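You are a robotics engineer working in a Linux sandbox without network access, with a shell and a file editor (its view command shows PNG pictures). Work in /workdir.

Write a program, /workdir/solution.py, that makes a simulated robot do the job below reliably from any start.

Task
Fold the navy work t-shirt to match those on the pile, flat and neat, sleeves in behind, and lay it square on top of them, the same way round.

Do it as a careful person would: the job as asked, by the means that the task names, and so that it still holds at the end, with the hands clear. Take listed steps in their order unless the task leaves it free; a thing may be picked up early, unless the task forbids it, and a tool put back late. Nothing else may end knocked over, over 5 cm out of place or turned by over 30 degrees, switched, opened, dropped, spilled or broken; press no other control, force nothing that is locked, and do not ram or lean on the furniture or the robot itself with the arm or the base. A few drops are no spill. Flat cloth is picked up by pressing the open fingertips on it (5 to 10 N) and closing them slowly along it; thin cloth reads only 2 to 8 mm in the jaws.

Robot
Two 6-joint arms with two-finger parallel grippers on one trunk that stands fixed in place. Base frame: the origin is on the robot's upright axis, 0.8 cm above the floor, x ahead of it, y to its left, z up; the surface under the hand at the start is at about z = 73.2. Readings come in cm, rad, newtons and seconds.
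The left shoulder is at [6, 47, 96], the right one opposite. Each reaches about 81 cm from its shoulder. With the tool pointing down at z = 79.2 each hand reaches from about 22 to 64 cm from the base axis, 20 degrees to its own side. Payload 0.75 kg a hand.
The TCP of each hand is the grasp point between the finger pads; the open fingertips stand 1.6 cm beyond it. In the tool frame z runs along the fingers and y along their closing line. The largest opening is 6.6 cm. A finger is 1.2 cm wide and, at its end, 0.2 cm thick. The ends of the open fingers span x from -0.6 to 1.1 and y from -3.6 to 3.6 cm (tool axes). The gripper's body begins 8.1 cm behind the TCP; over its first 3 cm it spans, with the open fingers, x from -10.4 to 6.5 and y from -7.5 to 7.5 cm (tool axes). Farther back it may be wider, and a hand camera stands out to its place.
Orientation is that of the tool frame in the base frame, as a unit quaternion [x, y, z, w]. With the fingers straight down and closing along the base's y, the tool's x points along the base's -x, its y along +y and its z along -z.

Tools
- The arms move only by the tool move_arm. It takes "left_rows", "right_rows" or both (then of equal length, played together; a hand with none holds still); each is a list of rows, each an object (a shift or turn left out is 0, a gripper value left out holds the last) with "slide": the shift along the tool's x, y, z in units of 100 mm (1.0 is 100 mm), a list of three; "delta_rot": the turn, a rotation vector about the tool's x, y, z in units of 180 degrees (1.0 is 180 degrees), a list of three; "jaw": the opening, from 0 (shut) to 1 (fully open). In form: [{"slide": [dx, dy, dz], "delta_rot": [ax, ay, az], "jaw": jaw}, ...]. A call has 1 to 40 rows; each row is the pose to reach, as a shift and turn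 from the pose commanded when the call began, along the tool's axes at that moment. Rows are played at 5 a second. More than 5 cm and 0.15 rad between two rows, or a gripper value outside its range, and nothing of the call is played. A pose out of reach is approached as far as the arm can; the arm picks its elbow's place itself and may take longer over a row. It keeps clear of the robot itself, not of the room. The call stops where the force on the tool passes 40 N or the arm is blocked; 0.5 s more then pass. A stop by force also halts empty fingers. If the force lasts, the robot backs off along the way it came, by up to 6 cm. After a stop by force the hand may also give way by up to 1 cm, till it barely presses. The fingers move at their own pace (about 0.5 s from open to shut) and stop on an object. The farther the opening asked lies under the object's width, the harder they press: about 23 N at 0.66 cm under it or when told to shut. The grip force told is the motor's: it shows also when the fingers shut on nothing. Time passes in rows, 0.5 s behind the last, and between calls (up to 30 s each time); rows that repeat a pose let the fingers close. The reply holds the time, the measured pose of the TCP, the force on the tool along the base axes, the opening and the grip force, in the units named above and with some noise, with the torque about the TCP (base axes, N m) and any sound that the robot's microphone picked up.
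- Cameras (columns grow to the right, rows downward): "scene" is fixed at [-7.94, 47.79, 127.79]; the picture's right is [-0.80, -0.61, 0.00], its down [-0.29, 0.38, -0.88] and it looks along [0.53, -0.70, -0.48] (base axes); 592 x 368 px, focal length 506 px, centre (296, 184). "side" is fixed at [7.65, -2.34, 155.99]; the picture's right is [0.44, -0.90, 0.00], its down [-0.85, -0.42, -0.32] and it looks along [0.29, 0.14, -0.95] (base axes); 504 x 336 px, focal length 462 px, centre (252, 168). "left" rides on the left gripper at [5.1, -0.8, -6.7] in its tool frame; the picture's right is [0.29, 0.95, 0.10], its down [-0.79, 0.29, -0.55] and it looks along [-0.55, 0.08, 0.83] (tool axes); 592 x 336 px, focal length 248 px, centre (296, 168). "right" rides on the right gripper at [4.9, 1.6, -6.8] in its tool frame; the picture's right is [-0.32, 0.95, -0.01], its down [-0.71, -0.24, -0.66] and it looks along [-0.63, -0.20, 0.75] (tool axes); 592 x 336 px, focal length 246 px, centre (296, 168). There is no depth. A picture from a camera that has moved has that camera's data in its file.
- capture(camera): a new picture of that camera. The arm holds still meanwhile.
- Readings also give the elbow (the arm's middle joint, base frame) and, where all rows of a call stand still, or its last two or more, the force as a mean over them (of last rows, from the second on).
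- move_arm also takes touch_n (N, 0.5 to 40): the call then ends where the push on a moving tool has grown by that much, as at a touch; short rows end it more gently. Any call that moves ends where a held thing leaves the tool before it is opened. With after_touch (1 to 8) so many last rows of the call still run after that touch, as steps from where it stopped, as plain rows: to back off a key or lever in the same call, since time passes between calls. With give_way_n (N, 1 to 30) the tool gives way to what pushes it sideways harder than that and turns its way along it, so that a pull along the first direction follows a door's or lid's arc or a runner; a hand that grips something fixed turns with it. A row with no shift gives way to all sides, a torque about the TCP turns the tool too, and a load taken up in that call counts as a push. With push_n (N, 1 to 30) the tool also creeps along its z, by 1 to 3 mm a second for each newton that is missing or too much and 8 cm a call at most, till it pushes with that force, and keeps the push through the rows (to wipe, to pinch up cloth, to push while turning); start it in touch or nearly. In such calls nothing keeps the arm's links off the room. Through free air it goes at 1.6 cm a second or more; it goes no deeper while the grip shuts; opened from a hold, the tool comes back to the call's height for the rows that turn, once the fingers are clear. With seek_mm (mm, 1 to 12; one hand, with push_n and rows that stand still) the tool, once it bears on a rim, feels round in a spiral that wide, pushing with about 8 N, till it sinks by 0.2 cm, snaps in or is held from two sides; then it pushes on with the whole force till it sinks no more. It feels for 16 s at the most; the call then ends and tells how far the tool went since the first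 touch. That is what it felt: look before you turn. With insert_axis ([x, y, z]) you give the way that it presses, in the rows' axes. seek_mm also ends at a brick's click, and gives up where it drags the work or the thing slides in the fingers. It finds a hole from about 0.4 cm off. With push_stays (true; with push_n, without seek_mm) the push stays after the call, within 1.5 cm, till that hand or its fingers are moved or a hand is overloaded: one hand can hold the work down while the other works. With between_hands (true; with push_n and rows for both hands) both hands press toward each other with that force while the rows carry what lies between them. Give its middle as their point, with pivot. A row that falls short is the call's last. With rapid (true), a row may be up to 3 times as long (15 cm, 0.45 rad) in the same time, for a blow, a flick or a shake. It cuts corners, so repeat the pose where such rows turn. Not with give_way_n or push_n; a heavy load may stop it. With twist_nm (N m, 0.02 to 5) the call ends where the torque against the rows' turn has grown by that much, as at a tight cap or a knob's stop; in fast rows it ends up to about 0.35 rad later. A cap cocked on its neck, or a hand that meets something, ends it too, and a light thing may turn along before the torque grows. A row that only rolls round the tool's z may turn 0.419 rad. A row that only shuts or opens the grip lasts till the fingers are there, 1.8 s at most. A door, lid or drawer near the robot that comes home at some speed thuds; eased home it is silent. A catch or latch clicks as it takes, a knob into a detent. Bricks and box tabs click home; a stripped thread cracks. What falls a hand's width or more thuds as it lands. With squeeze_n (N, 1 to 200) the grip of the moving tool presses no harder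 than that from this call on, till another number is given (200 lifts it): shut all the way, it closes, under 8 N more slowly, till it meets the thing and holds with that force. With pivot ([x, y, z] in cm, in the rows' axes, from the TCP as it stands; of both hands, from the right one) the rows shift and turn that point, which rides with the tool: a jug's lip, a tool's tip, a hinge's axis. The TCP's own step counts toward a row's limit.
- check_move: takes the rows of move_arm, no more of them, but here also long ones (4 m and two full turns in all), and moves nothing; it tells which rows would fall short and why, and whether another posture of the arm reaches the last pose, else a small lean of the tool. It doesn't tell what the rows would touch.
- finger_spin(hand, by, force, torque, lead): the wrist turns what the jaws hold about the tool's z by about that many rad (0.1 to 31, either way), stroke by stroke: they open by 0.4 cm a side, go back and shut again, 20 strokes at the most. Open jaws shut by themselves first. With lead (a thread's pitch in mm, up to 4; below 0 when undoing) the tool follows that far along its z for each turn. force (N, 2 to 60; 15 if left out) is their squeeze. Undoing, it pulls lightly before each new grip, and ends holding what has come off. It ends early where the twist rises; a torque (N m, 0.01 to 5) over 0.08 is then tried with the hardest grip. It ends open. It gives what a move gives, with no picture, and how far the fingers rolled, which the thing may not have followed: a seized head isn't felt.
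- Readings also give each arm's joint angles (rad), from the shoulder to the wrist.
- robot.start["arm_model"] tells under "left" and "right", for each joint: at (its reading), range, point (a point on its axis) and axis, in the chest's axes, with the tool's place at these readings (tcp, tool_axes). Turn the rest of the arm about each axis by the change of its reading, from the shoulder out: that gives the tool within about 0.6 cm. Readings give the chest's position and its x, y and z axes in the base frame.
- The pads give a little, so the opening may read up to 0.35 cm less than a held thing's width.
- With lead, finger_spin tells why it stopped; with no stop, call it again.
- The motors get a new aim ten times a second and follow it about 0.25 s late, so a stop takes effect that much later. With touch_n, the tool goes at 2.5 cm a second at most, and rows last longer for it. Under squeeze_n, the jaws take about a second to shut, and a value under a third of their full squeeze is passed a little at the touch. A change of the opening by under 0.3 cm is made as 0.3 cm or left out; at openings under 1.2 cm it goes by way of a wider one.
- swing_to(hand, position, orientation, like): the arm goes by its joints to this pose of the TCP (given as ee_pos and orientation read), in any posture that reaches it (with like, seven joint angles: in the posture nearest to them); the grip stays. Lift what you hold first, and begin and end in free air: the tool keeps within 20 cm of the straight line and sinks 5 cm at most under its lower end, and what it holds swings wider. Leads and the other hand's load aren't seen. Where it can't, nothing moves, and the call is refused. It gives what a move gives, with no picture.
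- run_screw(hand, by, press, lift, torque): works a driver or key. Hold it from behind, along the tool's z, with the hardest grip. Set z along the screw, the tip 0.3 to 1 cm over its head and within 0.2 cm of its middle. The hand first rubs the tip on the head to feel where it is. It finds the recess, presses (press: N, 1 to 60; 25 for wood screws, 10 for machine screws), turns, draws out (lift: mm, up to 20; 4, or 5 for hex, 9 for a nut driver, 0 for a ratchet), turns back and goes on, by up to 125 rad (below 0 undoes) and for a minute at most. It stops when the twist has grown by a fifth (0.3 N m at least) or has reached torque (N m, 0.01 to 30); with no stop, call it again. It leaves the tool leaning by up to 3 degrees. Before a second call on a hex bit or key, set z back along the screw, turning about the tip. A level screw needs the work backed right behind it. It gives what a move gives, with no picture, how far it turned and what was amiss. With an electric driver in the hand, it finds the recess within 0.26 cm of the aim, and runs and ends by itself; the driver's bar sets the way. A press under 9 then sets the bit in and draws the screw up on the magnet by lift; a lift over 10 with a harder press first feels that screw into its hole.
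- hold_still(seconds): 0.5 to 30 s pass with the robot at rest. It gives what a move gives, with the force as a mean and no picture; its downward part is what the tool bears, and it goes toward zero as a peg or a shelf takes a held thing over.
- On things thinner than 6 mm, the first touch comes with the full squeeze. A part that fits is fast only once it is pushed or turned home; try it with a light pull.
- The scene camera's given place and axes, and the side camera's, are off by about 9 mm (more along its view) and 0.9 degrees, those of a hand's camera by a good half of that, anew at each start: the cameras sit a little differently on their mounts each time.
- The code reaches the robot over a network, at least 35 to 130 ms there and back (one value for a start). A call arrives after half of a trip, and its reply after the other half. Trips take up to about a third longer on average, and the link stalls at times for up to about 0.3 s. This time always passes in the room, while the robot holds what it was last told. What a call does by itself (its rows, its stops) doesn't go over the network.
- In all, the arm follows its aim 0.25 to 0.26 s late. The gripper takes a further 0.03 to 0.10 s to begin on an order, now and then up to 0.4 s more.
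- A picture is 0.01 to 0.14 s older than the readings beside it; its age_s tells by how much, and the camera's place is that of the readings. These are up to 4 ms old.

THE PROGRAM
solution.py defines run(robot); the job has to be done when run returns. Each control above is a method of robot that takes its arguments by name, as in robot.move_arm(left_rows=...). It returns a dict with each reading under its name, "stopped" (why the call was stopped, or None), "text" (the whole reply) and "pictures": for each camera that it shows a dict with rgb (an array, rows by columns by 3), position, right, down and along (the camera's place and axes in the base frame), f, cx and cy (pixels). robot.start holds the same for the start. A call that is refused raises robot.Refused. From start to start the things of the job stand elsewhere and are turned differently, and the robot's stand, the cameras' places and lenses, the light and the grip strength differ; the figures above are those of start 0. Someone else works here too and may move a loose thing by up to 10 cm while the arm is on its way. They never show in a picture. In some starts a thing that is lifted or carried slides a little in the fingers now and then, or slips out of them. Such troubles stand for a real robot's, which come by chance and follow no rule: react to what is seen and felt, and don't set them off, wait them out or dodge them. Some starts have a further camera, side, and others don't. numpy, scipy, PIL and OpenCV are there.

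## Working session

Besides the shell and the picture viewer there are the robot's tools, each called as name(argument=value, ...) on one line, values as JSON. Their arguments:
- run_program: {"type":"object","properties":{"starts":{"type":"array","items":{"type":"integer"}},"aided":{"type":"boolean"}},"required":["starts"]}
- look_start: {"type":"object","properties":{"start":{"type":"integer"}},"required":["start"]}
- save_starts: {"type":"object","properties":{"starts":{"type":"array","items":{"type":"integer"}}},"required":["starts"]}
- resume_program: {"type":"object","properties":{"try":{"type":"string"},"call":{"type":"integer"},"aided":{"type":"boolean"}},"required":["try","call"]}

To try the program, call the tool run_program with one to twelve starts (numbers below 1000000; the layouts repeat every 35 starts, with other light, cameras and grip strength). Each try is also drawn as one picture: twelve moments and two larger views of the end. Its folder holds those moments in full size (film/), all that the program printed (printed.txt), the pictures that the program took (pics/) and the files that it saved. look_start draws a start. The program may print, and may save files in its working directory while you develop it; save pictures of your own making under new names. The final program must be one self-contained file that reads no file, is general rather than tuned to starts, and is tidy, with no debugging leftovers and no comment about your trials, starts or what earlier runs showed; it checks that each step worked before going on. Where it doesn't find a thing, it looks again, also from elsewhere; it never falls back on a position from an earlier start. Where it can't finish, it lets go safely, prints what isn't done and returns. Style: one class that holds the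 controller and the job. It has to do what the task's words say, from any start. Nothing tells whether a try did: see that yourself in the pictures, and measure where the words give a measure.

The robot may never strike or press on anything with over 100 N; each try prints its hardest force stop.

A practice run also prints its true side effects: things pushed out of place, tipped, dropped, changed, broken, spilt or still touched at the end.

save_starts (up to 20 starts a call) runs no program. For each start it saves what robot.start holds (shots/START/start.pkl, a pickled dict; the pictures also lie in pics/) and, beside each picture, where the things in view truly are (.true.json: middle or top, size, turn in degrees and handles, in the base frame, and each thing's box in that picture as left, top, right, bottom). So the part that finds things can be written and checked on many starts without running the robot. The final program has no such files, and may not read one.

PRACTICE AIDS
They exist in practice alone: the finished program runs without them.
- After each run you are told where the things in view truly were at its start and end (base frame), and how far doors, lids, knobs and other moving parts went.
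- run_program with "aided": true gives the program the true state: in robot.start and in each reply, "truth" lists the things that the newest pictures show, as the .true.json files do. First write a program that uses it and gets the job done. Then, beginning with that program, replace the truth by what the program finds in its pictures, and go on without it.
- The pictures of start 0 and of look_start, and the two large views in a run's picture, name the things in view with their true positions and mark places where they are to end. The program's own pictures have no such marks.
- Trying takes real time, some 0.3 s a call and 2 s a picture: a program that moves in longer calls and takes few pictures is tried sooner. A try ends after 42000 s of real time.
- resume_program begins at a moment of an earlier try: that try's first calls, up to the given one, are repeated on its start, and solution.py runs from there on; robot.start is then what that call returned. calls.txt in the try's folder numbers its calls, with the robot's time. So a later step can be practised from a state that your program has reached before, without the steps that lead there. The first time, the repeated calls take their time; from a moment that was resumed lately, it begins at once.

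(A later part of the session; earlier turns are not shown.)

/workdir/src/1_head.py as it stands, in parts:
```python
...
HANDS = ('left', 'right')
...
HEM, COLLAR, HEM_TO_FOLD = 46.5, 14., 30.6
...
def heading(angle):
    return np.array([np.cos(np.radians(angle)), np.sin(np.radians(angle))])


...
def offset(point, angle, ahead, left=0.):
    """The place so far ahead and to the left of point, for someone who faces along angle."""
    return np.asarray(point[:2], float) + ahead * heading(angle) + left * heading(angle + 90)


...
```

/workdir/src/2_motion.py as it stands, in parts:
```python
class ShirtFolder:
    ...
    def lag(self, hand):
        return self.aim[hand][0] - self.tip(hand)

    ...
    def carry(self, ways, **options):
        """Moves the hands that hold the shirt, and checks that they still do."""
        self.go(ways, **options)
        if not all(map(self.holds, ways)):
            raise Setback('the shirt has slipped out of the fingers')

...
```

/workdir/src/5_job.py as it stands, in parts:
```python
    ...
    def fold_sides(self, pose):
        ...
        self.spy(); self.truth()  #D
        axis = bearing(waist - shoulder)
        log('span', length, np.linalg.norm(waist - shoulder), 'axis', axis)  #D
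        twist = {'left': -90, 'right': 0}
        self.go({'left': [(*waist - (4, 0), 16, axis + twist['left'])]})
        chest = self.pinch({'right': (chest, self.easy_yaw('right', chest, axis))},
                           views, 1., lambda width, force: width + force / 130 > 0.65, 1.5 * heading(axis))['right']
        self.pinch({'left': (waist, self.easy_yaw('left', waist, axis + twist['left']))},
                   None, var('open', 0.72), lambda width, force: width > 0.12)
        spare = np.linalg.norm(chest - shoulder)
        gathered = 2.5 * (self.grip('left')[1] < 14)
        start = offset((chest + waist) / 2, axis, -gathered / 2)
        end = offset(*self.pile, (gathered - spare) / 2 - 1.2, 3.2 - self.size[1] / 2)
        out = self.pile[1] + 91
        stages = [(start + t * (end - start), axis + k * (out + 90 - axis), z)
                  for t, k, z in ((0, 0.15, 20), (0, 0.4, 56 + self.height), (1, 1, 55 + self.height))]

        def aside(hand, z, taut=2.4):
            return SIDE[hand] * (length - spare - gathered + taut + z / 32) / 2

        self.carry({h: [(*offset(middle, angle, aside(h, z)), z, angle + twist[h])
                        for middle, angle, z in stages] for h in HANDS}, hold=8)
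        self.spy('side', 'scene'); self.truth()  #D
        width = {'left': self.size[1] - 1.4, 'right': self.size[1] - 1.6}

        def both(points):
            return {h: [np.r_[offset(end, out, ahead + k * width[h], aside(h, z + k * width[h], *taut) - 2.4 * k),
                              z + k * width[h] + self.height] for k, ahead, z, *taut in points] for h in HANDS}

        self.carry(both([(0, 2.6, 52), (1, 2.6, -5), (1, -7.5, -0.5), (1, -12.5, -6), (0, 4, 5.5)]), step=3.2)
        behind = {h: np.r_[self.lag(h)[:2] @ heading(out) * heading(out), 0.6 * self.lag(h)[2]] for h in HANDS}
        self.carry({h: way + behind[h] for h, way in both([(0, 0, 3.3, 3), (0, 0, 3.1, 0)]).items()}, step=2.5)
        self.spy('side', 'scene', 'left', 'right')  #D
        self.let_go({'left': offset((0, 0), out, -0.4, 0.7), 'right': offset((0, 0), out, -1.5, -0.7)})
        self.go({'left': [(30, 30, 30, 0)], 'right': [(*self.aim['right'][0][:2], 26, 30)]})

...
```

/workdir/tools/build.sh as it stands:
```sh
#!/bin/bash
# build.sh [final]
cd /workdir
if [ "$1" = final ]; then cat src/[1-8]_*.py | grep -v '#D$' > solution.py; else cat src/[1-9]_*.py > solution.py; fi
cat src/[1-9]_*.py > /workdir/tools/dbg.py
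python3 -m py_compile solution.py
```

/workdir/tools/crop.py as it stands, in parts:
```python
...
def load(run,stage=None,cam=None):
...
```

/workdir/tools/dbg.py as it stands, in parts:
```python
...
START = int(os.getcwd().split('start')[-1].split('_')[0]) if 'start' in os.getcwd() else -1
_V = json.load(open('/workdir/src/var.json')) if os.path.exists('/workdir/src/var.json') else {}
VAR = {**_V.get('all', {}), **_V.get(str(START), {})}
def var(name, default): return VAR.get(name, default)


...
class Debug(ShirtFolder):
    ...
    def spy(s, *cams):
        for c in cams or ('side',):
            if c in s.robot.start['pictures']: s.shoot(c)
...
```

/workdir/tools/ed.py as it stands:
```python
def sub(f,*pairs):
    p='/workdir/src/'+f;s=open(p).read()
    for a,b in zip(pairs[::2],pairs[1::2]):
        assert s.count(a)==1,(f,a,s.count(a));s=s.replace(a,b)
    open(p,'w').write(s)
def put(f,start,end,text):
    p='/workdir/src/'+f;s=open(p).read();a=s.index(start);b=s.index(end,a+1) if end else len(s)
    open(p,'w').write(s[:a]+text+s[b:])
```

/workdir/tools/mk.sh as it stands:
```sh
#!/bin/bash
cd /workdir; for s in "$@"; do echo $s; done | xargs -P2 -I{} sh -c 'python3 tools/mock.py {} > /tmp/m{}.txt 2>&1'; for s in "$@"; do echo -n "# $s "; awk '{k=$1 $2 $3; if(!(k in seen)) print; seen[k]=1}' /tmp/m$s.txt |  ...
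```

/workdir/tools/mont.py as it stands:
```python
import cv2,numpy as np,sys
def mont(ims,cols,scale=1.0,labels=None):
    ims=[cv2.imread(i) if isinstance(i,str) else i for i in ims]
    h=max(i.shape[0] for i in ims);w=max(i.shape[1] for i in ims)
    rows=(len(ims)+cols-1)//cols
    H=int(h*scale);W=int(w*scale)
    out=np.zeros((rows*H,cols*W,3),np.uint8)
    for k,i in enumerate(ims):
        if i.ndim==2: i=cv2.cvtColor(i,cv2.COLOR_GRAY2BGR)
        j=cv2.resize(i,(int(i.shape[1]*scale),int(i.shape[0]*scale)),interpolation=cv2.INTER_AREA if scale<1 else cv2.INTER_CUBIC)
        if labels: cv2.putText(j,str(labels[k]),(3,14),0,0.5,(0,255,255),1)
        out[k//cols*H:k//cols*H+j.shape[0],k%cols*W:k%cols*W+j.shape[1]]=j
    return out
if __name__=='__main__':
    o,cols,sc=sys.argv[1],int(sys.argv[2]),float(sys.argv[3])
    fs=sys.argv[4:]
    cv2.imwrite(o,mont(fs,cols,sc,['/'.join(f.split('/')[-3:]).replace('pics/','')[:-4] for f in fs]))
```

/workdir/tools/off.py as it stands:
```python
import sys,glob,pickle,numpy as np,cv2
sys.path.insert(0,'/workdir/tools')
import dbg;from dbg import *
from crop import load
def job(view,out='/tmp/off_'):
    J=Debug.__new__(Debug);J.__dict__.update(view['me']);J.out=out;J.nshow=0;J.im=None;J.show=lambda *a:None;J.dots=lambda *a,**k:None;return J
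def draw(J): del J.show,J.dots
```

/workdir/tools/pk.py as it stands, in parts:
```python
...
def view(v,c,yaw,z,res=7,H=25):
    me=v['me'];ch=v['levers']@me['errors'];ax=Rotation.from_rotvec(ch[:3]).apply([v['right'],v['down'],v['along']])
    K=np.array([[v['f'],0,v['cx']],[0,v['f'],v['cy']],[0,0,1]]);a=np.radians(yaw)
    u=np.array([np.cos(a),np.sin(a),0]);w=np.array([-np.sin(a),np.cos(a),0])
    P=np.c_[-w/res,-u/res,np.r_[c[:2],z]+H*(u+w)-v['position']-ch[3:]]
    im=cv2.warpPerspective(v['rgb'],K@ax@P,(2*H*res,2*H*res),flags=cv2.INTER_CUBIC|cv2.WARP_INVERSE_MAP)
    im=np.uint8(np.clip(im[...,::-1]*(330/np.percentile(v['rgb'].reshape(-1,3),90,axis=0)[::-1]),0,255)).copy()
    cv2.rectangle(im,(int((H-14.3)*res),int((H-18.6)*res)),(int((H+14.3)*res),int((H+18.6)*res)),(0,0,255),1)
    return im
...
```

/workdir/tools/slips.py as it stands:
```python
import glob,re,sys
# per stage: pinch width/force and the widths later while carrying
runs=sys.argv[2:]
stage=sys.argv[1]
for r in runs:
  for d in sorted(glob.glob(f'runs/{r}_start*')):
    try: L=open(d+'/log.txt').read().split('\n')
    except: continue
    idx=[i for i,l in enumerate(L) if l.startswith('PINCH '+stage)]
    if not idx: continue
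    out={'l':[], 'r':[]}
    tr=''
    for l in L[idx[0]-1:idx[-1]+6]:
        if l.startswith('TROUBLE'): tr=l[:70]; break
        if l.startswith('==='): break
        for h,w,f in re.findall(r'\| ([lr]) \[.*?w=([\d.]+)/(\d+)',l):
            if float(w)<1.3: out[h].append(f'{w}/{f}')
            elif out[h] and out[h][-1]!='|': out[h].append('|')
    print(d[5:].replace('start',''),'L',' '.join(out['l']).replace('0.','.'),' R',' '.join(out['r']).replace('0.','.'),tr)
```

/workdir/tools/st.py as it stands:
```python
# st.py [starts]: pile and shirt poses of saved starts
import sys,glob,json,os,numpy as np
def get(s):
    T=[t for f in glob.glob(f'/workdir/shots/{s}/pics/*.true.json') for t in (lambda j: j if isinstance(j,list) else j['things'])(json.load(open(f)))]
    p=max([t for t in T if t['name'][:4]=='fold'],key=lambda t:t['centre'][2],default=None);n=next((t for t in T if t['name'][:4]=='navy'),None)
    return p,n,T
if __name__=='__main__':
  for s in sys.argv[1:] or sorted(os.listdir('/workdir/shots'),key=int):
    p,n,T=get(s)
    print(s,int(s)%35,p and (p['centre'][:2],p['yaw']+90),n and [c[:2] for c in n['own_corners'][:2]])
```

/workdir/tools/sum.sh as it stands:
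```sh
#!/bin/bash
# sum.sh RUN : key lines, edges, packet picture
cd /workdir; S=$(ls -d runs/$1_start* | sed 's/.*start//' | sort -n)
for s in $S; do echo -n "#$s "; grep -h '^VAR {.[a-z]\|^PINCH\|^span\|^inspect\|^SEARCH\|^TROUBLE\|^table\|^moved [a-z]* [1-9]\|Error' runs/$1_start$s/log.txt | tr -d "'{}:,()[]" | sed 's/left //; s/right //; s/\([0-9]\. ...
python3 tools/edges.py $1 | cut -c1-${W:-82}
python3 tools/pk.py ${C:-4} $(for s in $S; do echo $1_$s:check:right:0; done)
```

```bash
cd /workdir && cp -r src old/src_045; W=100 tools/sum.sh 045 2>&1 | sed 's/VAR //; s/edge [0-9. ]*;//' | cut -c1-200; python3 tools/tru.py 045; python3 tools/slips.py sides 045 | grep 'L [^R]*/[0-9] '
```

```text
#253 open 0.68;spr 0 0.17/33 0.17/32;hal 0 0.46/9 0.36/22;len 27.16 axis 15.98;sid 0 0.56/25;sid 0 0.4/32;bey 2.0;
#255 open 0.8;spr 0 0.24/25 0.18/24;hal 0 0.45/6 0.36/25;len 28.64 axis 17.51;sid 0 0.69/8;sid 0 0.36/25;bey 1.3;
#268 open 0.68;spr 0 0.17/32 0.23/33;hal 0 0.4/9 0.32/32;len 29.18 axis 15.82;sid 0 0.55/23;sid 0 0.34/32;bey 1.0;
#270 open 0.68;spr 0 0.2/32 0.23/8;spr 1 0.23/32;hal 0 0.35/22 0.35/24;len 28.44 axis 23.12;sid 0 0.59/20;sid 0 0.35/32;bey 1.6;
#271 open 0.8;spr 0 0.24/33 0.18/32;hal 0 0.33/33 0.36/30;len 28.30 axis 11.72;sid 0 0.51/33;sid 0 0.45/32;bey 1.5;
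#272 open 0.68;spr 0 0.21/33 0.17/33;hal 0 0.32/22 0.42/20;len 28.67 axis 15.10;sid 0 0.49/32;sid 0 0.32/33;bey 1.6;
#273 open 0.8;spr 0 0.18/33 0.18/33;hal 0 0.41/31 0.41/6;len 29.76 axis 16.49;sid 0 0.55/24;sid 0 0.33/33;bey 1.5;
#274 open 0.68;spr 0 0.2/28 0.17/28;hal 0 0.39/28 0.34/27;len 27.41 axis 11.66;sid 0 0.6/21;sid 0 0.6/9;bey 2.3;
#275 open 0.8;spr 0 0.27/23 0.17/23;hal 0 0.34/23 0.34/22;len 28.26 axis 15.91;sid 0 0.71/14;sid 0 0.41/22;bey 1.6;
#277 open 0.68;spr 0 0.22/25 0.18/25;hal 0 0.35/25 0.35/19;len 26.52 axis 21.73;sid 0 0.64/15;sid 0 0.55/25;bey 0.9;
#278 open 0.8;spr 0 0.24/26 0.28/26;hal 0 0.35/26 0.35/2;len 27.11 axis 21.59;sid 0 0.59/21;sid 0 0.38/22;bey 2.0;
#279 open 0.8;spr 0 0.2/33 0.2/32;hal 0 0.39/33 0.35/21;len 30.19 axis 19.82;sid 0 0.62/23;sid 0 0.62/10;bey 2.1;
      left(col mid fold)  right(col mid fold) bottom(l r) tips(l r) print x y a | believed pile - tr
 253  15.2  15.8  14.9 -14.1 -13.9 -14.5 -18.3 -17.5  15.8  17.1  -0.5   2.2   4.4  -0.9   0.3   3.2
 255  12.6  12.3  12.4 -15.7 -15.5 -15.2 -18.0 -17.5  19.1  18.1   1.7   0.6  -2.1  -0.1  -0.4  -1.6
 268  14.2  14.4  13.9 -14.6 -14.9 -15.4 -18.7 -18.3  18.6  18.5   1.0   1.3  -2.0  -0.3  -0.3   2.6
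 270  16.1  16.2  14.7 -13.7 -13.9 -14.0 -18.4 -17.3  18.1  18.2   0.4   1.7  -3.6  -0.4   0.9  -0.2
 271  14.0  14.6  15.3 -14.5 -14.2 -14.2 -18.4 -17.5  17.5  18.5   1.1   0.0   3.9   0.1   0.6  -0.5
 272  14.1  14.8  14.8 -14.2 -14.4   nan -20.2 -17.9  18.7  18.4   0.4   0.5   2.0  -0.4  -0.2   1.7
 273  14.6  15.5  15.6 -14.4 -14.3 -14.5 -16.9 -18.4  17.8  17.3   2.5   1.5  -3.0  -0.2   0.5  -2.9
 274  12.0  13.0  12.4 -15.2 -14.8 -15.3 -16.9 -17.3  18.5  18.0   1.5  -0.7   1.7  -1.1  -1.1   1.9
 275  13.8  14.2  13.9 -14.9 -14.9   nan -18.5 -17.5  17.9  17.5   0.5  -0.9  -1.9  -0.6  -0.9   1.3
 277  14.7  14.1  13.9 -14.7 -14.4 -14.7 -18.3 -17.4  16.4  17.1   0.4   1.6   4.6  -0.5   0.1   0.4
 278  14.2  15.1  15.0 -15.1 -14.2 -14.5 -19.9 -17.6  17.2  17.8   0.8   0.4   2.3  -0.6  -0.1  -0.1
 279  15.3  15.6  14.5 -14.3 -14.2 -15.7 -19.4 -17.5  18.4  18.4   1.1   1.6   2.0  -0.5   0.3   0.8
mean  14.2  14.7  14.6 -14.6 -14.3 -14.6 -18.4 -17.5  18.0  18.1   0.9   0.9   1.8  -0.4  -0.0   0.6
 std   1.1   1.1   1.0   0.5   0.4   0.5   1.0   0.4   0.9   0.5   0.7   1.0   2.9   0.3   0.6   1.7
 253  14.5  14.0 -15.8  13.5 -16.2 -14.3  15.4 -13.7  15.8   2.3  -1.6   0.3   5.9   9.8   2.7  13.3  -4.8
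 255  16.3  11.8 -17.7   9.0 -17.0 -14.7  15.4 -16.0  17.4  -0.7  -0.8  -1.4   4.9   9.6  -0.3  12.5  -6.0
 268  14.5  13.7 -15.0  12.1 -16.9 -15.5  16.2 -14.2  17.5  -0.2  -1.5  -0.5   5.4   9.5   4.5   9.7  -2.1
 270  15.0  15.2 -18.5  11.0 -16.9 -13.2  14.9 -14.7  16.9   1.2  -1.4   0.3   4.6  10.7   4.0  12.8  -4.8
 271  13.7  13.8 -17.6  14.4 -17.0 -14.1  16.4 -14.2  16.4   0.2  -2.3   0.5   4.7   6.8   1.7  11.4  -3.5
 272  15.8  13.1 -18.9  11.2 -17.1 -14.1  16.5 -13.0  17.8  -0.2  -1.7   0.2   4.6   7.5   1.0  11.6  -4.7
 273  18.5  13.6 -14.0  14.9 -17.8 -11.5  15.4 -14.9  18.4  -2.2   0.3   0.5   4.8  13.2   5.4  10.9  -3.3
 274  18.1  11.8 -15.4  12.0 -14.8 -14.2  15.6 -15.2  19.0  -0.7   0.3  -0.6   4.9  11.4  -0.2  14.1  -8.0
 275  15.1  13.9 -17.6  11.8 -17.2 -14.2  15.4 -15.1  17.3  -1.8  -1.4  -0.5   4.8   9.3   4.2  13.4  -4.6
 277  13.9  13.5 -18.9  10.6 -17.5 -14.3  14.5 -15.3  15.5   0.4  -1.8  -0.6   5.1   9.8   3.4  11.2  -5.5
 278  15.4  13.0 -19.2  11.2 -16.9 -14.2  15.7 -14.8  16.7  -0.1  -1.7  -0.4   4.3   6.7   0.5  12.6  -7.0
 279  16.4  12.0 -19.4  12.7 -16.8 -16.0  14.1 -15.1  16.7   0.4  -2.0  -0.4   4.8   6.8   1.2  10.4  -5.3
      topL        botL        botR        topR        neck        centre      top   hemR        hemL
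 med  15.2  13.6 -17.7  11.9 -16.9 -14.2  15.4 -14.9  17.1  -0.2  -1.6  -0.4   4.8   9.6   2.2  12.1  -4.8
 std   1.5   1.0   1.7   1.6   0.7   1.1   0.7   0.8   1.0   1.1   0.8   0.6   0.4   1.9   1.9   1.3   1.5
045_278 L .88/4 .38/23 .35/22 .35/22 .35/22 .35/22  R .59/21 .59/21 .59/21 .56/20 .59/20 
```

View /workdir/view/a.png

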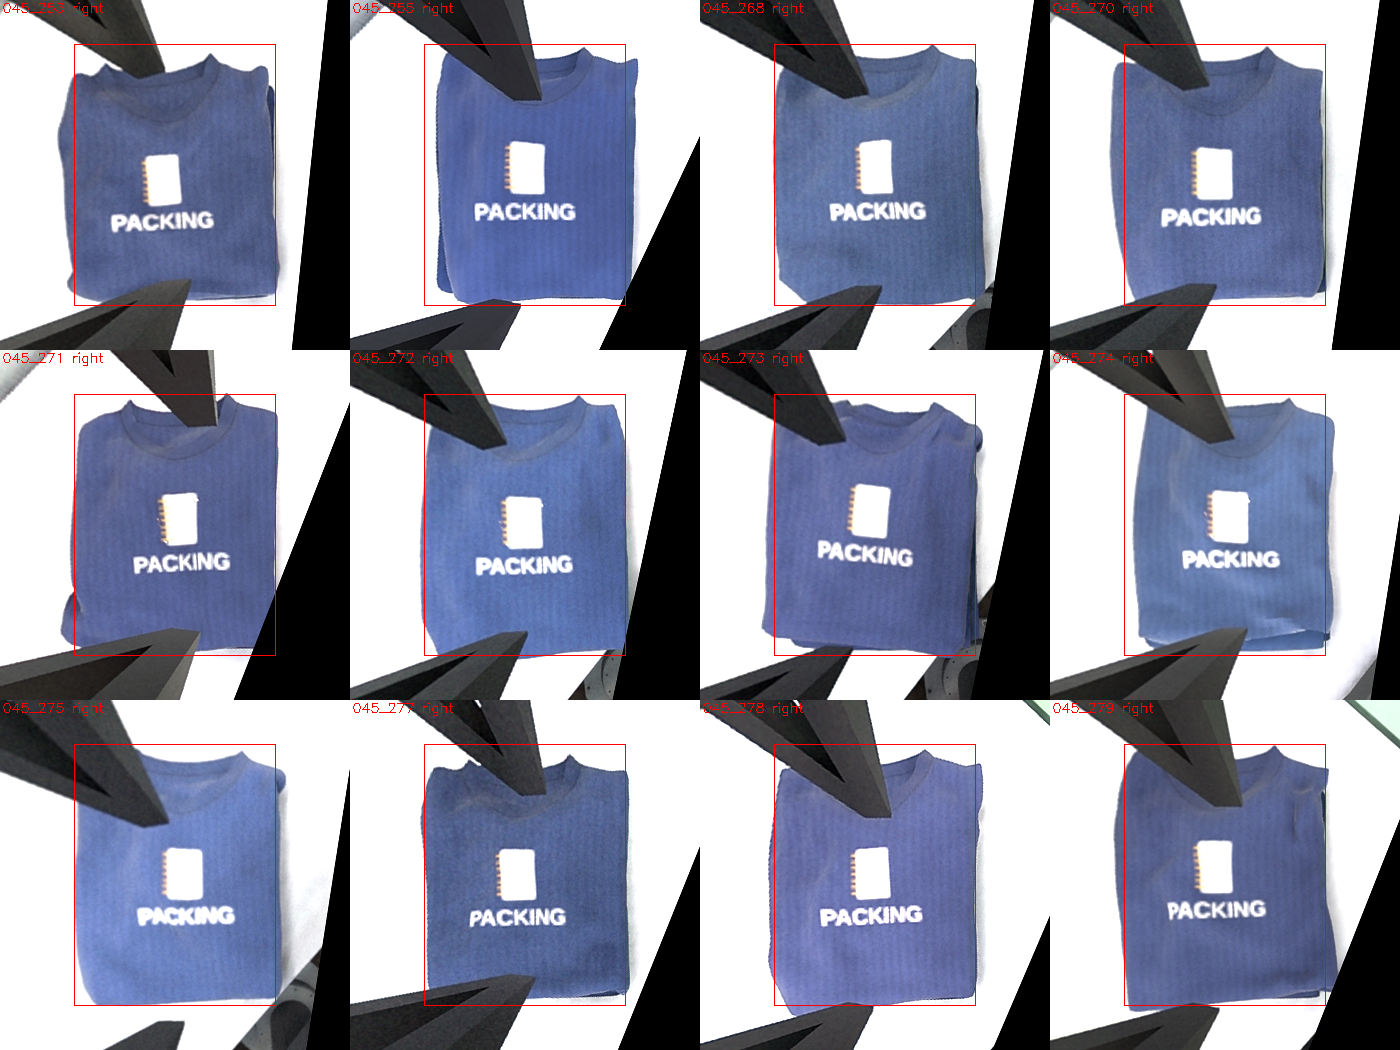

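```bash
cd /workdir && cat tools/pk.py | head -20; cat > tools/bl.py <<'EOF'
# bl.py RUN_S:stage ... : bottom-left corner of the packet
import sys;sys.path.insert(0,'/workdir/tools')
from off import *
from mont import mont
ims=[];lab=[]
for s in sys.argv[2:]:
    r,st=s.split(':');V=load(r.replace('_','_start'),st,['right'])
    if not V: continue
    v=V[0];m=v['me'];c,a=m['pile'];res=8
    ch=v['levers']@m['errors'];ax=Rotation.from_rotvec(ch[:3]).apply([v['right'],v['down'],v['along']]);K=np.array([[v['f'],0,v['cx']],[0,v['f'],v['cy']],[0,0,1]])
    P=np.c_[np.r_[-heading(a+90),0]/res,np.r_[-heading(a),0]/res,np.r_[offset(c,a,-4,19),m['table']+5.2]-v['position']-ch[3:]]
    im=cv2.warpPerspective(np.float32(v['rgb']),K@ax@P,(17*res,19*res),flags=cv2.INTER_CUBIC|cv2.WARP_INVERSE_MAP).mean(2)
    im=np.uint8(255*np.clip(0.5*im/np.percentile(im,25),0,1));ims.append(np.dstack([im]*3));lab.append(r[1:])
cv2.imwrite('/workdir/view/a.png',mont(ims,int(sys.argv[1]),1,lab))
EOF
python3 tools/bl.py 10 $(for st in check check2; do for s in 254 257 258 260 261 262 263 265 266 267; do echo 044_$s:$st; done; done; for s in 226 228 231 232 233 235 237 239 240 242; do echo 042_$s:check; done; for s in 227 236 243 244 245 246 247 248 250 252; do echo 043_$s:check; done; for s in 253 255 268 270 271 272 273 275 277 278; do echo 045_$s:check; done)
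```

```text
# pk.py cols RUN:STAGE:CAM[:index] ... : packet seen from above in the true pile's frame, with the pile's true box
import sys,cv2,numpy as np
sys.path.insert(0,'/workdir/tools')
from crop import load,grid
from scipy.spatial.transform import Rotation
def view(v,c,yaw,z,res=7,H=25):
    me=v['me'];ch=v['levers']@me['errors'];ax=Rotation.from_rotvec(ch[:3]).apply([v['right'],v['down'],v['along']])
    K=np.array([[v['f'],0,v['cx']],[0,v['f'],v['cy']],[0,0,1]]);a=np.radians(yaw)
    u=np.array([np.cos(a),np.sin(a),0]);w=np.array([-np.sin(a),np.cos(a),0])
    P=np.c_[-w/res,-u/res,np.r_[c[:2],z]+H*(u+w)-v['position']-ch[3:]]
    im=cv2.warpPerspective(v['rgb'],K@ax@P,(2*H*res,2*H*res),flags=cv2.INTER_CUBIC|cv2.WARP_INVERSE_MAP)
    im=np.uint8(np.clip(im[...,::-1]*(330/np.percentile(v['rgb'].reshape(-1,3),90,axis=0)[::-1]),0,255)).copy()
    cv2.rectangle(im,(int((H-14.3)*res),int((H-18.6)*res)),(int((H+14.3)*res),int((H+18.6)*res)),(0,0,255),1)
    return im
if __name__=='__main__':
    ims=[]
    for s in sys.argv[2:]:
        r,st,c,*i=s.split(':');V=load(r.replace('_','_start',1),st,[c])
        if not V:continue
        v=V[int(i[0]) if i else -1];p=v['things']['fold']
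```

View /workdir/view/a.png

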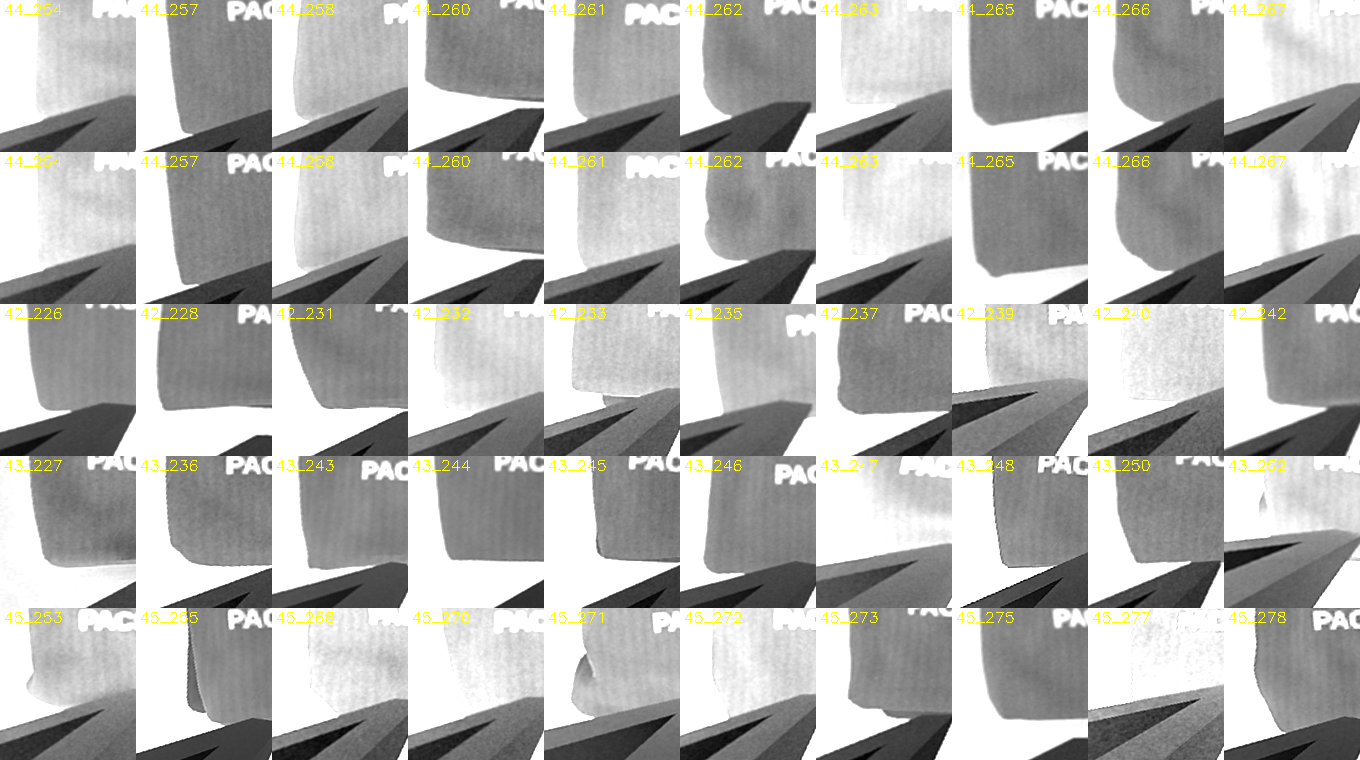

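```bash
cd /workdir && python3 - <<'EOF'
import sys,json; sys.path.insert(0,'tools')
from ed import *
sub('5_job.py',"var('open', 0.72)","0.72")
put('5_job.py',"        width = {'left'","        self.spy('side', 'scene', 'left', 'right')",'''        width, hang = self.size[1], (HEM + self.size[1]) / 2

        def both(points):
            return {h: [np.r_[offset(end, out, ahead, aside(h, z, *taut) - drift), z + self.height]
                        for ahead, drift, z, *taut in points] for h in HANDS}

        self.carry(both([(1.5, 0, hang + 15), (13, 1.1, hang + 1), (var('drag', 22.5), 1.6, hang - 3.5), (width + 2, 2.4, width - 6.5),
                         (width - 8.5, 2.4, width - 2), (width - 13.5, 2.4, width - 7.5), (4, 0, 5.5)]), step=3.2)
        behind = {h: np.r_[self.lag(h)[:2] @ heading(out) * heading(out), 0.6 * self.lag(h)[2]] for h in HANDS}
        self.carry({h: way + behind[h] for h, way in both([(0, 0, 3.3, 3), (0, 0, 3.1, 0)]).items()}, step=2.5)
''')
S=[280,281,282,283,284,285,286,287,288,289,290,291]
json.dump({str(s):{'drag':(22,24.5)[i%2]} for i,s in enumerate(S)},open('src/var.json','w'))
EOF
tools/build.sh; python3 tools/st.py 280 281 282 283 284 285 286 287 288 289 290 291 | cut -c1-70; W=200 tools/mk.sh 3
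```

```text
280 0 ([47.8, -39.8], 0.0) [[23.5, -7.2], [22.0, 22.5]]
281 1 None [[31.0, -6.8], [34.6, 22.6]]
282 2 ([44.6, -46.4], 1.0) [[17.5, -6.7], [19.6, 22.9]]
283 3 ([49.1, -37.3], 6.0) [[22.8, -8.9], [19.6, 20.6]]
284 4 ([50.1, -48.0], 8.0) [[29.6, -9.9], [36.2, 19.0]]
285 5 None [[32.1, 0.7], [36.1, 30.1]]
286 6 ([49.3, -40.7], 13.0) [[29.5, -11.0], [32.6, 18.5]]
287 7 ([44.1, -50.1], 4.0) [[19.8, -14.7], [22.4, 14.9]]
288 8 ([51.4, -47.4], 9.0) [[26.3, -18.4], [31.5, 10.8]]
289 9 None [[34.5, -5.5], [22.4, 21.6]]
290 10 None [[20.6, -8.1], [29.1, 20.3]]
291 11 ([61.6, -38.1], -2.0) [[40.1, -7.8], [36.1, 21.6]]
# 3 draw 48 -38 5 47 -42;cost 84;stroke 47 -42 5 44 -32 -16 46 -56 95 38 -44 73;cost 49;stroke 44 -32 -16 46 -22 -54 35 -44 73 32 -25 35;stroke 46 -22 -54 51 -28 -24 29 -12 -54 31 -28 -24;stroke 51 -28 -2
done t= 198.7
```

run_program(starts=[280,281,282,283,284,285,286,287,288,289,290,291], aided=true)

```text
start 280: the program ran to its end; ended at 244 s after 160 calls; force stops 0; side effects: none; picture: runs/046_start280/film.png
truly, at the start (base frame, cm): navy work t-shirt middle [36.8, 7.3, 74.9], its own corners (two of the hem, then the upper outer ends) [[23.5, -7.2, 73.3], [22.0, 22.5, 73.6], [44.1, 30.5, 73.6], [38.9, -11.6, 75.6]], the middle of its top edge [50.0, 10.8, 74.0], 32% lying open; folded work t-shirt middle [47.8, -39.8, 76.1], turned -90.0 degrees; folded work t-shirt middle [48.4, -41.1, 74.1], turned -92.0 degrees
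truly, at the end (base frame, cm): navy work t-shirt middle [46.5, -42.3, 78.2], its own corners (two of the hem, then the upper outer ends) [[59.8, -37.3, 77.2], [60.3, -47.1, 77.2], [53.5, -39.7, 78.2], [52.1, -47.2, 77.2]], the middle of its top edge [64.4, -42.7, 77.3], 29% lying open; folded work t-shirt middle [47.7, -41.9, 76.1], turned -91.0 degrees; folded work t-shirt middle [48.8, -43.1, 74.1], turned -93.0 degrees

start 281: the program ran to its end; ended at 98 s after 83 calls; force stops 0; side effects: work tee on the floor; picture: runs/046_start281/film.png
truly, at the start (base frame, cm): navy work t-shirt middle [46.6, 5.2, 75.9], its own corners (two of the hem, then the upper outer ends) [[31.0, -6.8, 74.4], [34.6, 22.6, 74.6], [57.9, 26.7, 74.6], [45.4, -13.8, 76.6]], the middle of its top edge [60.3, 6.3, 75.0], 32% lying open
truly, at the end (base frame, cm): navy work t-shirt middle [26.8, 32.1, 3.4], its own corners (two of the hem, then the upper outer ends) [[35.5, 19.5, 0.9], [19.1, 33.0, 3.7], [26.4, 38.5, 0.4], [36.5, 25.8, 0.3]], the middle of its top edge [28.9, 33.8, 0.6], 15% lying open; folded work t-shirt middle [61.4, -39.2, 77.1], turned -81.0 degrees; folded work t-shirt middle [61.1, -39.5, 75.1], turned -84.0 degrees
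The shirt is not neatly folded on the pile: a move ended early (stopped in row 8 (right hand): the held thing left the tool; the commanded pose is now the measured one).

start 282: the program ran to its end; ended at 256 s after 173 calls; force stops 0; side effects: none; picture: runs/046_start282/film.png
truly, at the start (base frame, cm): navy work t-shirt middle [32.5, 6.1, 75.9], its own corners (two of the hem, then the upper outer ends) [[17.5, -6.7, 74.3], [19.6, 22.9, 74.6], [42.6, 28.2, 74.6], [32.2, -13.0, 76.6]], the middle of its top edge [46.0, 7.9, 75.0], 32% lying open; folded work t-shirt middle [44.6, -46.4, 77.1], turned -89.0 degrees
truly, at the end (base frame, cm): navy work t-shirt middle [44.2, -47.2, 79.2], its own corners (two of the hem, then the upper outer ends) [[56.2, -42.6, 78.2], [58.8, -51.0, 78.6], [54.0, -43.9, 79.5], [49.3, -51.8, 78.2]], the middle of its top edge [62.0, -47.0, 78.3], 28% lying open; folded work t-shirt middle [46.1, -48.1, 77.1], turned -91.0 degrees; folded work t-shirt middle [46.5, -49.7, 75.1], turned -93.0 degrees

start 283: the program ran to its end; ended at 248 s after 161 calls; force stops 0; side effects: none; picture: runs/046_start283/film.png
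truly, at the start (base frame, cm): navy work t-shirt middle [35.2, 6.3, 75.0], its own corners (two of the hem, then the upper outer ends) [[22.8, -8.9, 73.4], [19.6, 20.6, 73.7], [41.3, 29.9, 73.7], [38.4, -12.5, 75.7]], the middle of its top edge [48.3, 10.5, 74.1], 32% lying open; folded work t-shirt middle [49.1, -37.3, 76.2], turned -84.0 degrees; folded work t-shirt middle [49.8, -37.9, 74.2], turned -86.0 degrees
truly, at the end (base frame, cm): navy work t-shirt middle [46.3, -37.2, 78.3], its own corners (two of the hem, then the upper outer ends) [[55.6, -33.6, 78.2], [60.0, -41.5, 77.9], [56.6, -33.4, 78.3], [51.5, -41.6, 77.3]], the middle of its top edge [64.7, -34.1, 75.7], 29% lying open; folded work t-shirt middle [45.5, -36.8, 76.2], turned -84.0 degrees; folded work t-shirt middle [46.6, -37.3, 74.2], turned -84.0 degrees

start 284: the program ran to its end; ended at 248 s after 159 calls; force stops 0; side effects: none; picture: runs/046_start284/film.png
truly, at the start (base frame, cm): navy work t-shirt middle [46.4, 0.4, 75.3], its own corners (two of the hem, then the upper outer ends) [[29.6, -9.9, 73.7], [36.2, 19.0, 74.0], [59.7, 20.7, 74.0], [43.2, -18.4, 76.0]], the middle of its top edge [60.1, 0.1, 74.4], 32% lying open; folded work t-shirt middle [50.1, -48.0, 76.5], turned -82.0 degrees
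truly, at the end (base frame, cm): navy work t-shirt middle [47.7, -48.3, 78.5], its own corners (two of the hem, then the upper outer ends) [[56.5, -41.7, 78.2], [61.7, -50.7, 77.7], [54.6, -43.0, 78.5], [52.8, -51.1, 77.7]], the middle of its top edge [66.3, -45.2, 77.7], 30% lying open; folded work t-shirt middle [49.1, -47.2, 76.5], turned -81.0 degrees; folded work t-shirt middle [50.2, -47.5, 74.5], turned -84.0 degrees

start 285: the program ran to its end; ended at 264 s after 174 calls; force stops 0; side effects: none; picture: runs/046_start285/film.png
truly, at the start (base frame, cm): navy work t-shirt middle [47.8, 12.5, 75.1], its own corners (two of the hem, then the upper outer ends) [[32.1, 0.7, 73.6], [36.1, 30.1, 73.8], [59.4, 33.8, 73.8], [46.3, -6.5, 75.8]], the middle of its top edge [61.5, 13.4, 74.2], 31% lying open
truly, at the end (base frame, cm): navy work t-shirt middle [55.2, -34.1, 78.3], its own corners (two of the hem, then the upper outer ends) [[64.8, -31.6, 78.4], [67.2, -40.3, 77.6], [63.8, -32.6, 78.1], [60.9, -37.9, 77.4]], the middle of its top edge [74.1, -36.7, 77.5], 32% lying open; folded work t-shirt middle [57.7, -34.6, 76.3], turned -98.0 degrees; folded work t-shirt middle [59.0, -35.8, 74.3], turned -99.0 degrees

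start 286: the program ran to its end; ended at 250 s after 162 calls; force stops 0; side effects: none; picture: runs/046_start286/film.png
truly, at the start (base frame, cm): navy work t-shirt middle [44.9, 1.3, 75.7], its own corners (two of the hem, then the upper outer ends) [[29.5, -11.0, 74.1], [32.6, 18.5, 74.4], [55.7, 23.0, 74.4], [44.0, -17.7, 76.4]], the middle of its top edge [58.5, 2.6, 74.8], 32% lying open; folded work t-shirt middle [49.3, -40.7, 76.9], turned -77.0 degrees; folded work t-shirt middle [49.7, -41.0, 74.9], turned -80.0 degrees
truly, at the end (base frame, cm): navy work t-shirt middle [44.3, -41.0, 79.0], its own corners (two of the hem, then the upper outer ends) [[50.7, -36.2, 78.4], [57.3, -42.3, 79.3], [51.7, -35.4, 78.6], [53.3, -41.2, 78.0]], the middle of its top edge [63.2, -36.7, 78.1], 31% lying open; folded work t-shirt middle [46.7, -40.1, 76.9], turned -73.0 degrees; folded work t-shirt middle [47.1, -41.1, 74.9], turned -75.0 degrees

start 287: the program ran to its end; ended at 274 s after 163 calls; force stops 0; side effects: none; picture: runs/046_start287/film.png
truly, at the start (base frame, cm): navy work t-shirt middle [35.0, -2.1, 76.0], its own corners (two of the hem, then the upper outer ends) [[19.8, -14.7, 74.4], [22.4, 14.9, 74.7], [45.5, 19.7, 74.7], [34.4, -21.2, 76.7]], the middle of its top edge [48.6, -0.6, 75.1], 32% lying open; folded work t-shirt middle [44.1, -50.1, 77.2], turned -86.0 degrees
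truly, at the end (base frame, cm): navy work t-shirt middle [43.1, -48.4, 79.4], its own corners (two of the hem, then the upper outer ends) [[54.1, -41.6, 79.5], [57.3, -52.5, 78.4], [51.3, -43.5, 79.6], [50.4, -51.2, 78.3]], the middle of its top edge [61.3, -48.1, 77.6], 29% lying open; folded work t-shirt middle [42.1, -48.3, 77.2], turned -83.0 degrees; folded work t-shirt middle [42.5, -48.7, 75.2], turned -85.0 degrees

start 288: the program ran to its end; ended at 269 s after 162 calls; force stops 0; side effects: none; picture: runs/046_start288/film.png
truly, at the start (base frame, cm): navy work t-shirt middle [42.5, -7.3, 75.1], its own corners (two of the hem, then the upper outer ends) [[26.3, -18.4, 73.5], [31.5, 10.8, 73.8], [54.9, 13.5, 73.8], [40.2, -26.3, 75.8]], the middle of its top edge [56.2, -7.0, 74.2], 32% lying open; folded work t-shirt middle [51.4, -47.4, 76.3], turned -81.0 degrees; folded work t-shirt middle [51.7, -47.9, 74.3], turned -84.0 degrees
truly, at the end (base frame, cm): navy work t-shirt middle [51.5, -49.3, 78.4], its own corners (two of the hem, then the upper outer ends) [[65.5, -41.9, 77.5], [67.5, -51.4, 77.5], [58.3, -45.4, 78.1], [57.2, -53.6, 77.5]], the middle of its top edge [68.1, -47.7, 77.6], 28% lying open; folded work t-shirt middle [50.3, -49.3, 76.3], turned -83.0 degrees; folded work t-shirt middle [51.5, -49.7, 74.3], turned -85.0 degrees

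start 289: the program ran to its end; ended at 226 s after 154 calls; force stops 0; side effects: none; picture: runs/046_start289/film.png
truly, at the start (base frame, cm): navy work t-shirt middle [41.7, 12.8, 76.2], its own corners (two of the hem, then the upper outer ends) [[34.5, -5.5, 74.7], [22.4, 21.6, 74.9], [40.2, 37.0, 74.9], [50.4, -4.1, 76.9]], the middle of its top edge [52.8, 20.8, 75.3], 32% lying open
truly, at the end (base frame, cm): navy work t-shirt middle [52.9, -35.2, 79.7], its own corners (two of the hem, then the upper outer ends) [[66.1, -32.1, 78.6], [68.8, -40.7, 78.5], [58.7, -33.0, 80.3], [59.1, -39.4, 78.7]], the middle of its top edge [69.5, -33.0, 78.8], 27% lying open; folded work t-shirt middle [53.6, -34.5, 77.4], turned -80.0 degrees; folded work t-shirt middle [54.0, -34.5, 75.4], turned -83.0 degrees

start 290: the program ran to its end; ended at 275 s after 174 calls; force stops 0; side effects: none; picture: runs/046_start290/film.png
truly, at the start (base frame, cm): navy work t-shirt middle [38.0, 1.0, 76.1], its own corners (two of the hem, then the upper outer ends) [[20.6, -8.1, 74.5], [29.1, 20.3, 74.8], [52.7, 20.4, 74.8], [33.6, -17.5, 76.8]], the middle of its top edge [51.6, -0.2, 75.2], 31% lying open
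truly, at the end (base frame, cm): navy work t-shirt middle [41.0, -42.2, 79.2], its own corners (two of the hem, then the upper outer ends) [[52.3, -38.4, 78.6], [54.4, -47.1, 78.5], [49.5, -37.7, 79.9], [47.0, -45.3, 78.4]], the middle of its top edge [60.0, -43.2, 78.5], 30% lying open; folded work t-shirt middle [43.2, -42.6, 77.3], turned -94.0 degrees; folded work t-shirt middle [43.7, -43.2, 75.2], turned -92.0 degrees

start 291: the program ran to its end; ended at 251 s after 166 calls; force stops 0; side effects: none; picture: runs/046_start291/film.png
truly, at the start (base frame, cm): navy work t-shirt middle [52.1, 7.8, 76.2], its own corners (two of the hem, then the upper outer ends) [[40.1, -7.8, 74.6], [36.1, 21.6, 74.9], [57.6, 31.4, 74.9], [55.8, -10.9, 76.9]], the middle of its top edge [65.1, 12.3, 75.3], 32% lying open; folded work t-shirt middle [61.6, -38.1, 77.4], turned -92.0 degrees; folded work t-shirt middle [62.2, -38.9, 75.4], turned -95.0 degrees
truly, at the end (base frame, cm): navy work t-shirt middle [59.6, -36.7, 79.4], its own corners (two of the hem, then the upper outer ends) [[71.4, -32.4, 78.9], [70.3, -43.5, 79.1], [64.8, -34.1, 79.8], [69.0, -39.5, 78.5]], the middle of its top edge [78.0, -40.7, 78.5], 31% lying open; folded work t-shirt middle [59.7, -36.5, 77.4], turned -94.0 degrees; folded work t-shirt middle [60.8, -37.6, 75.4], turned -95.0 degrees
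```

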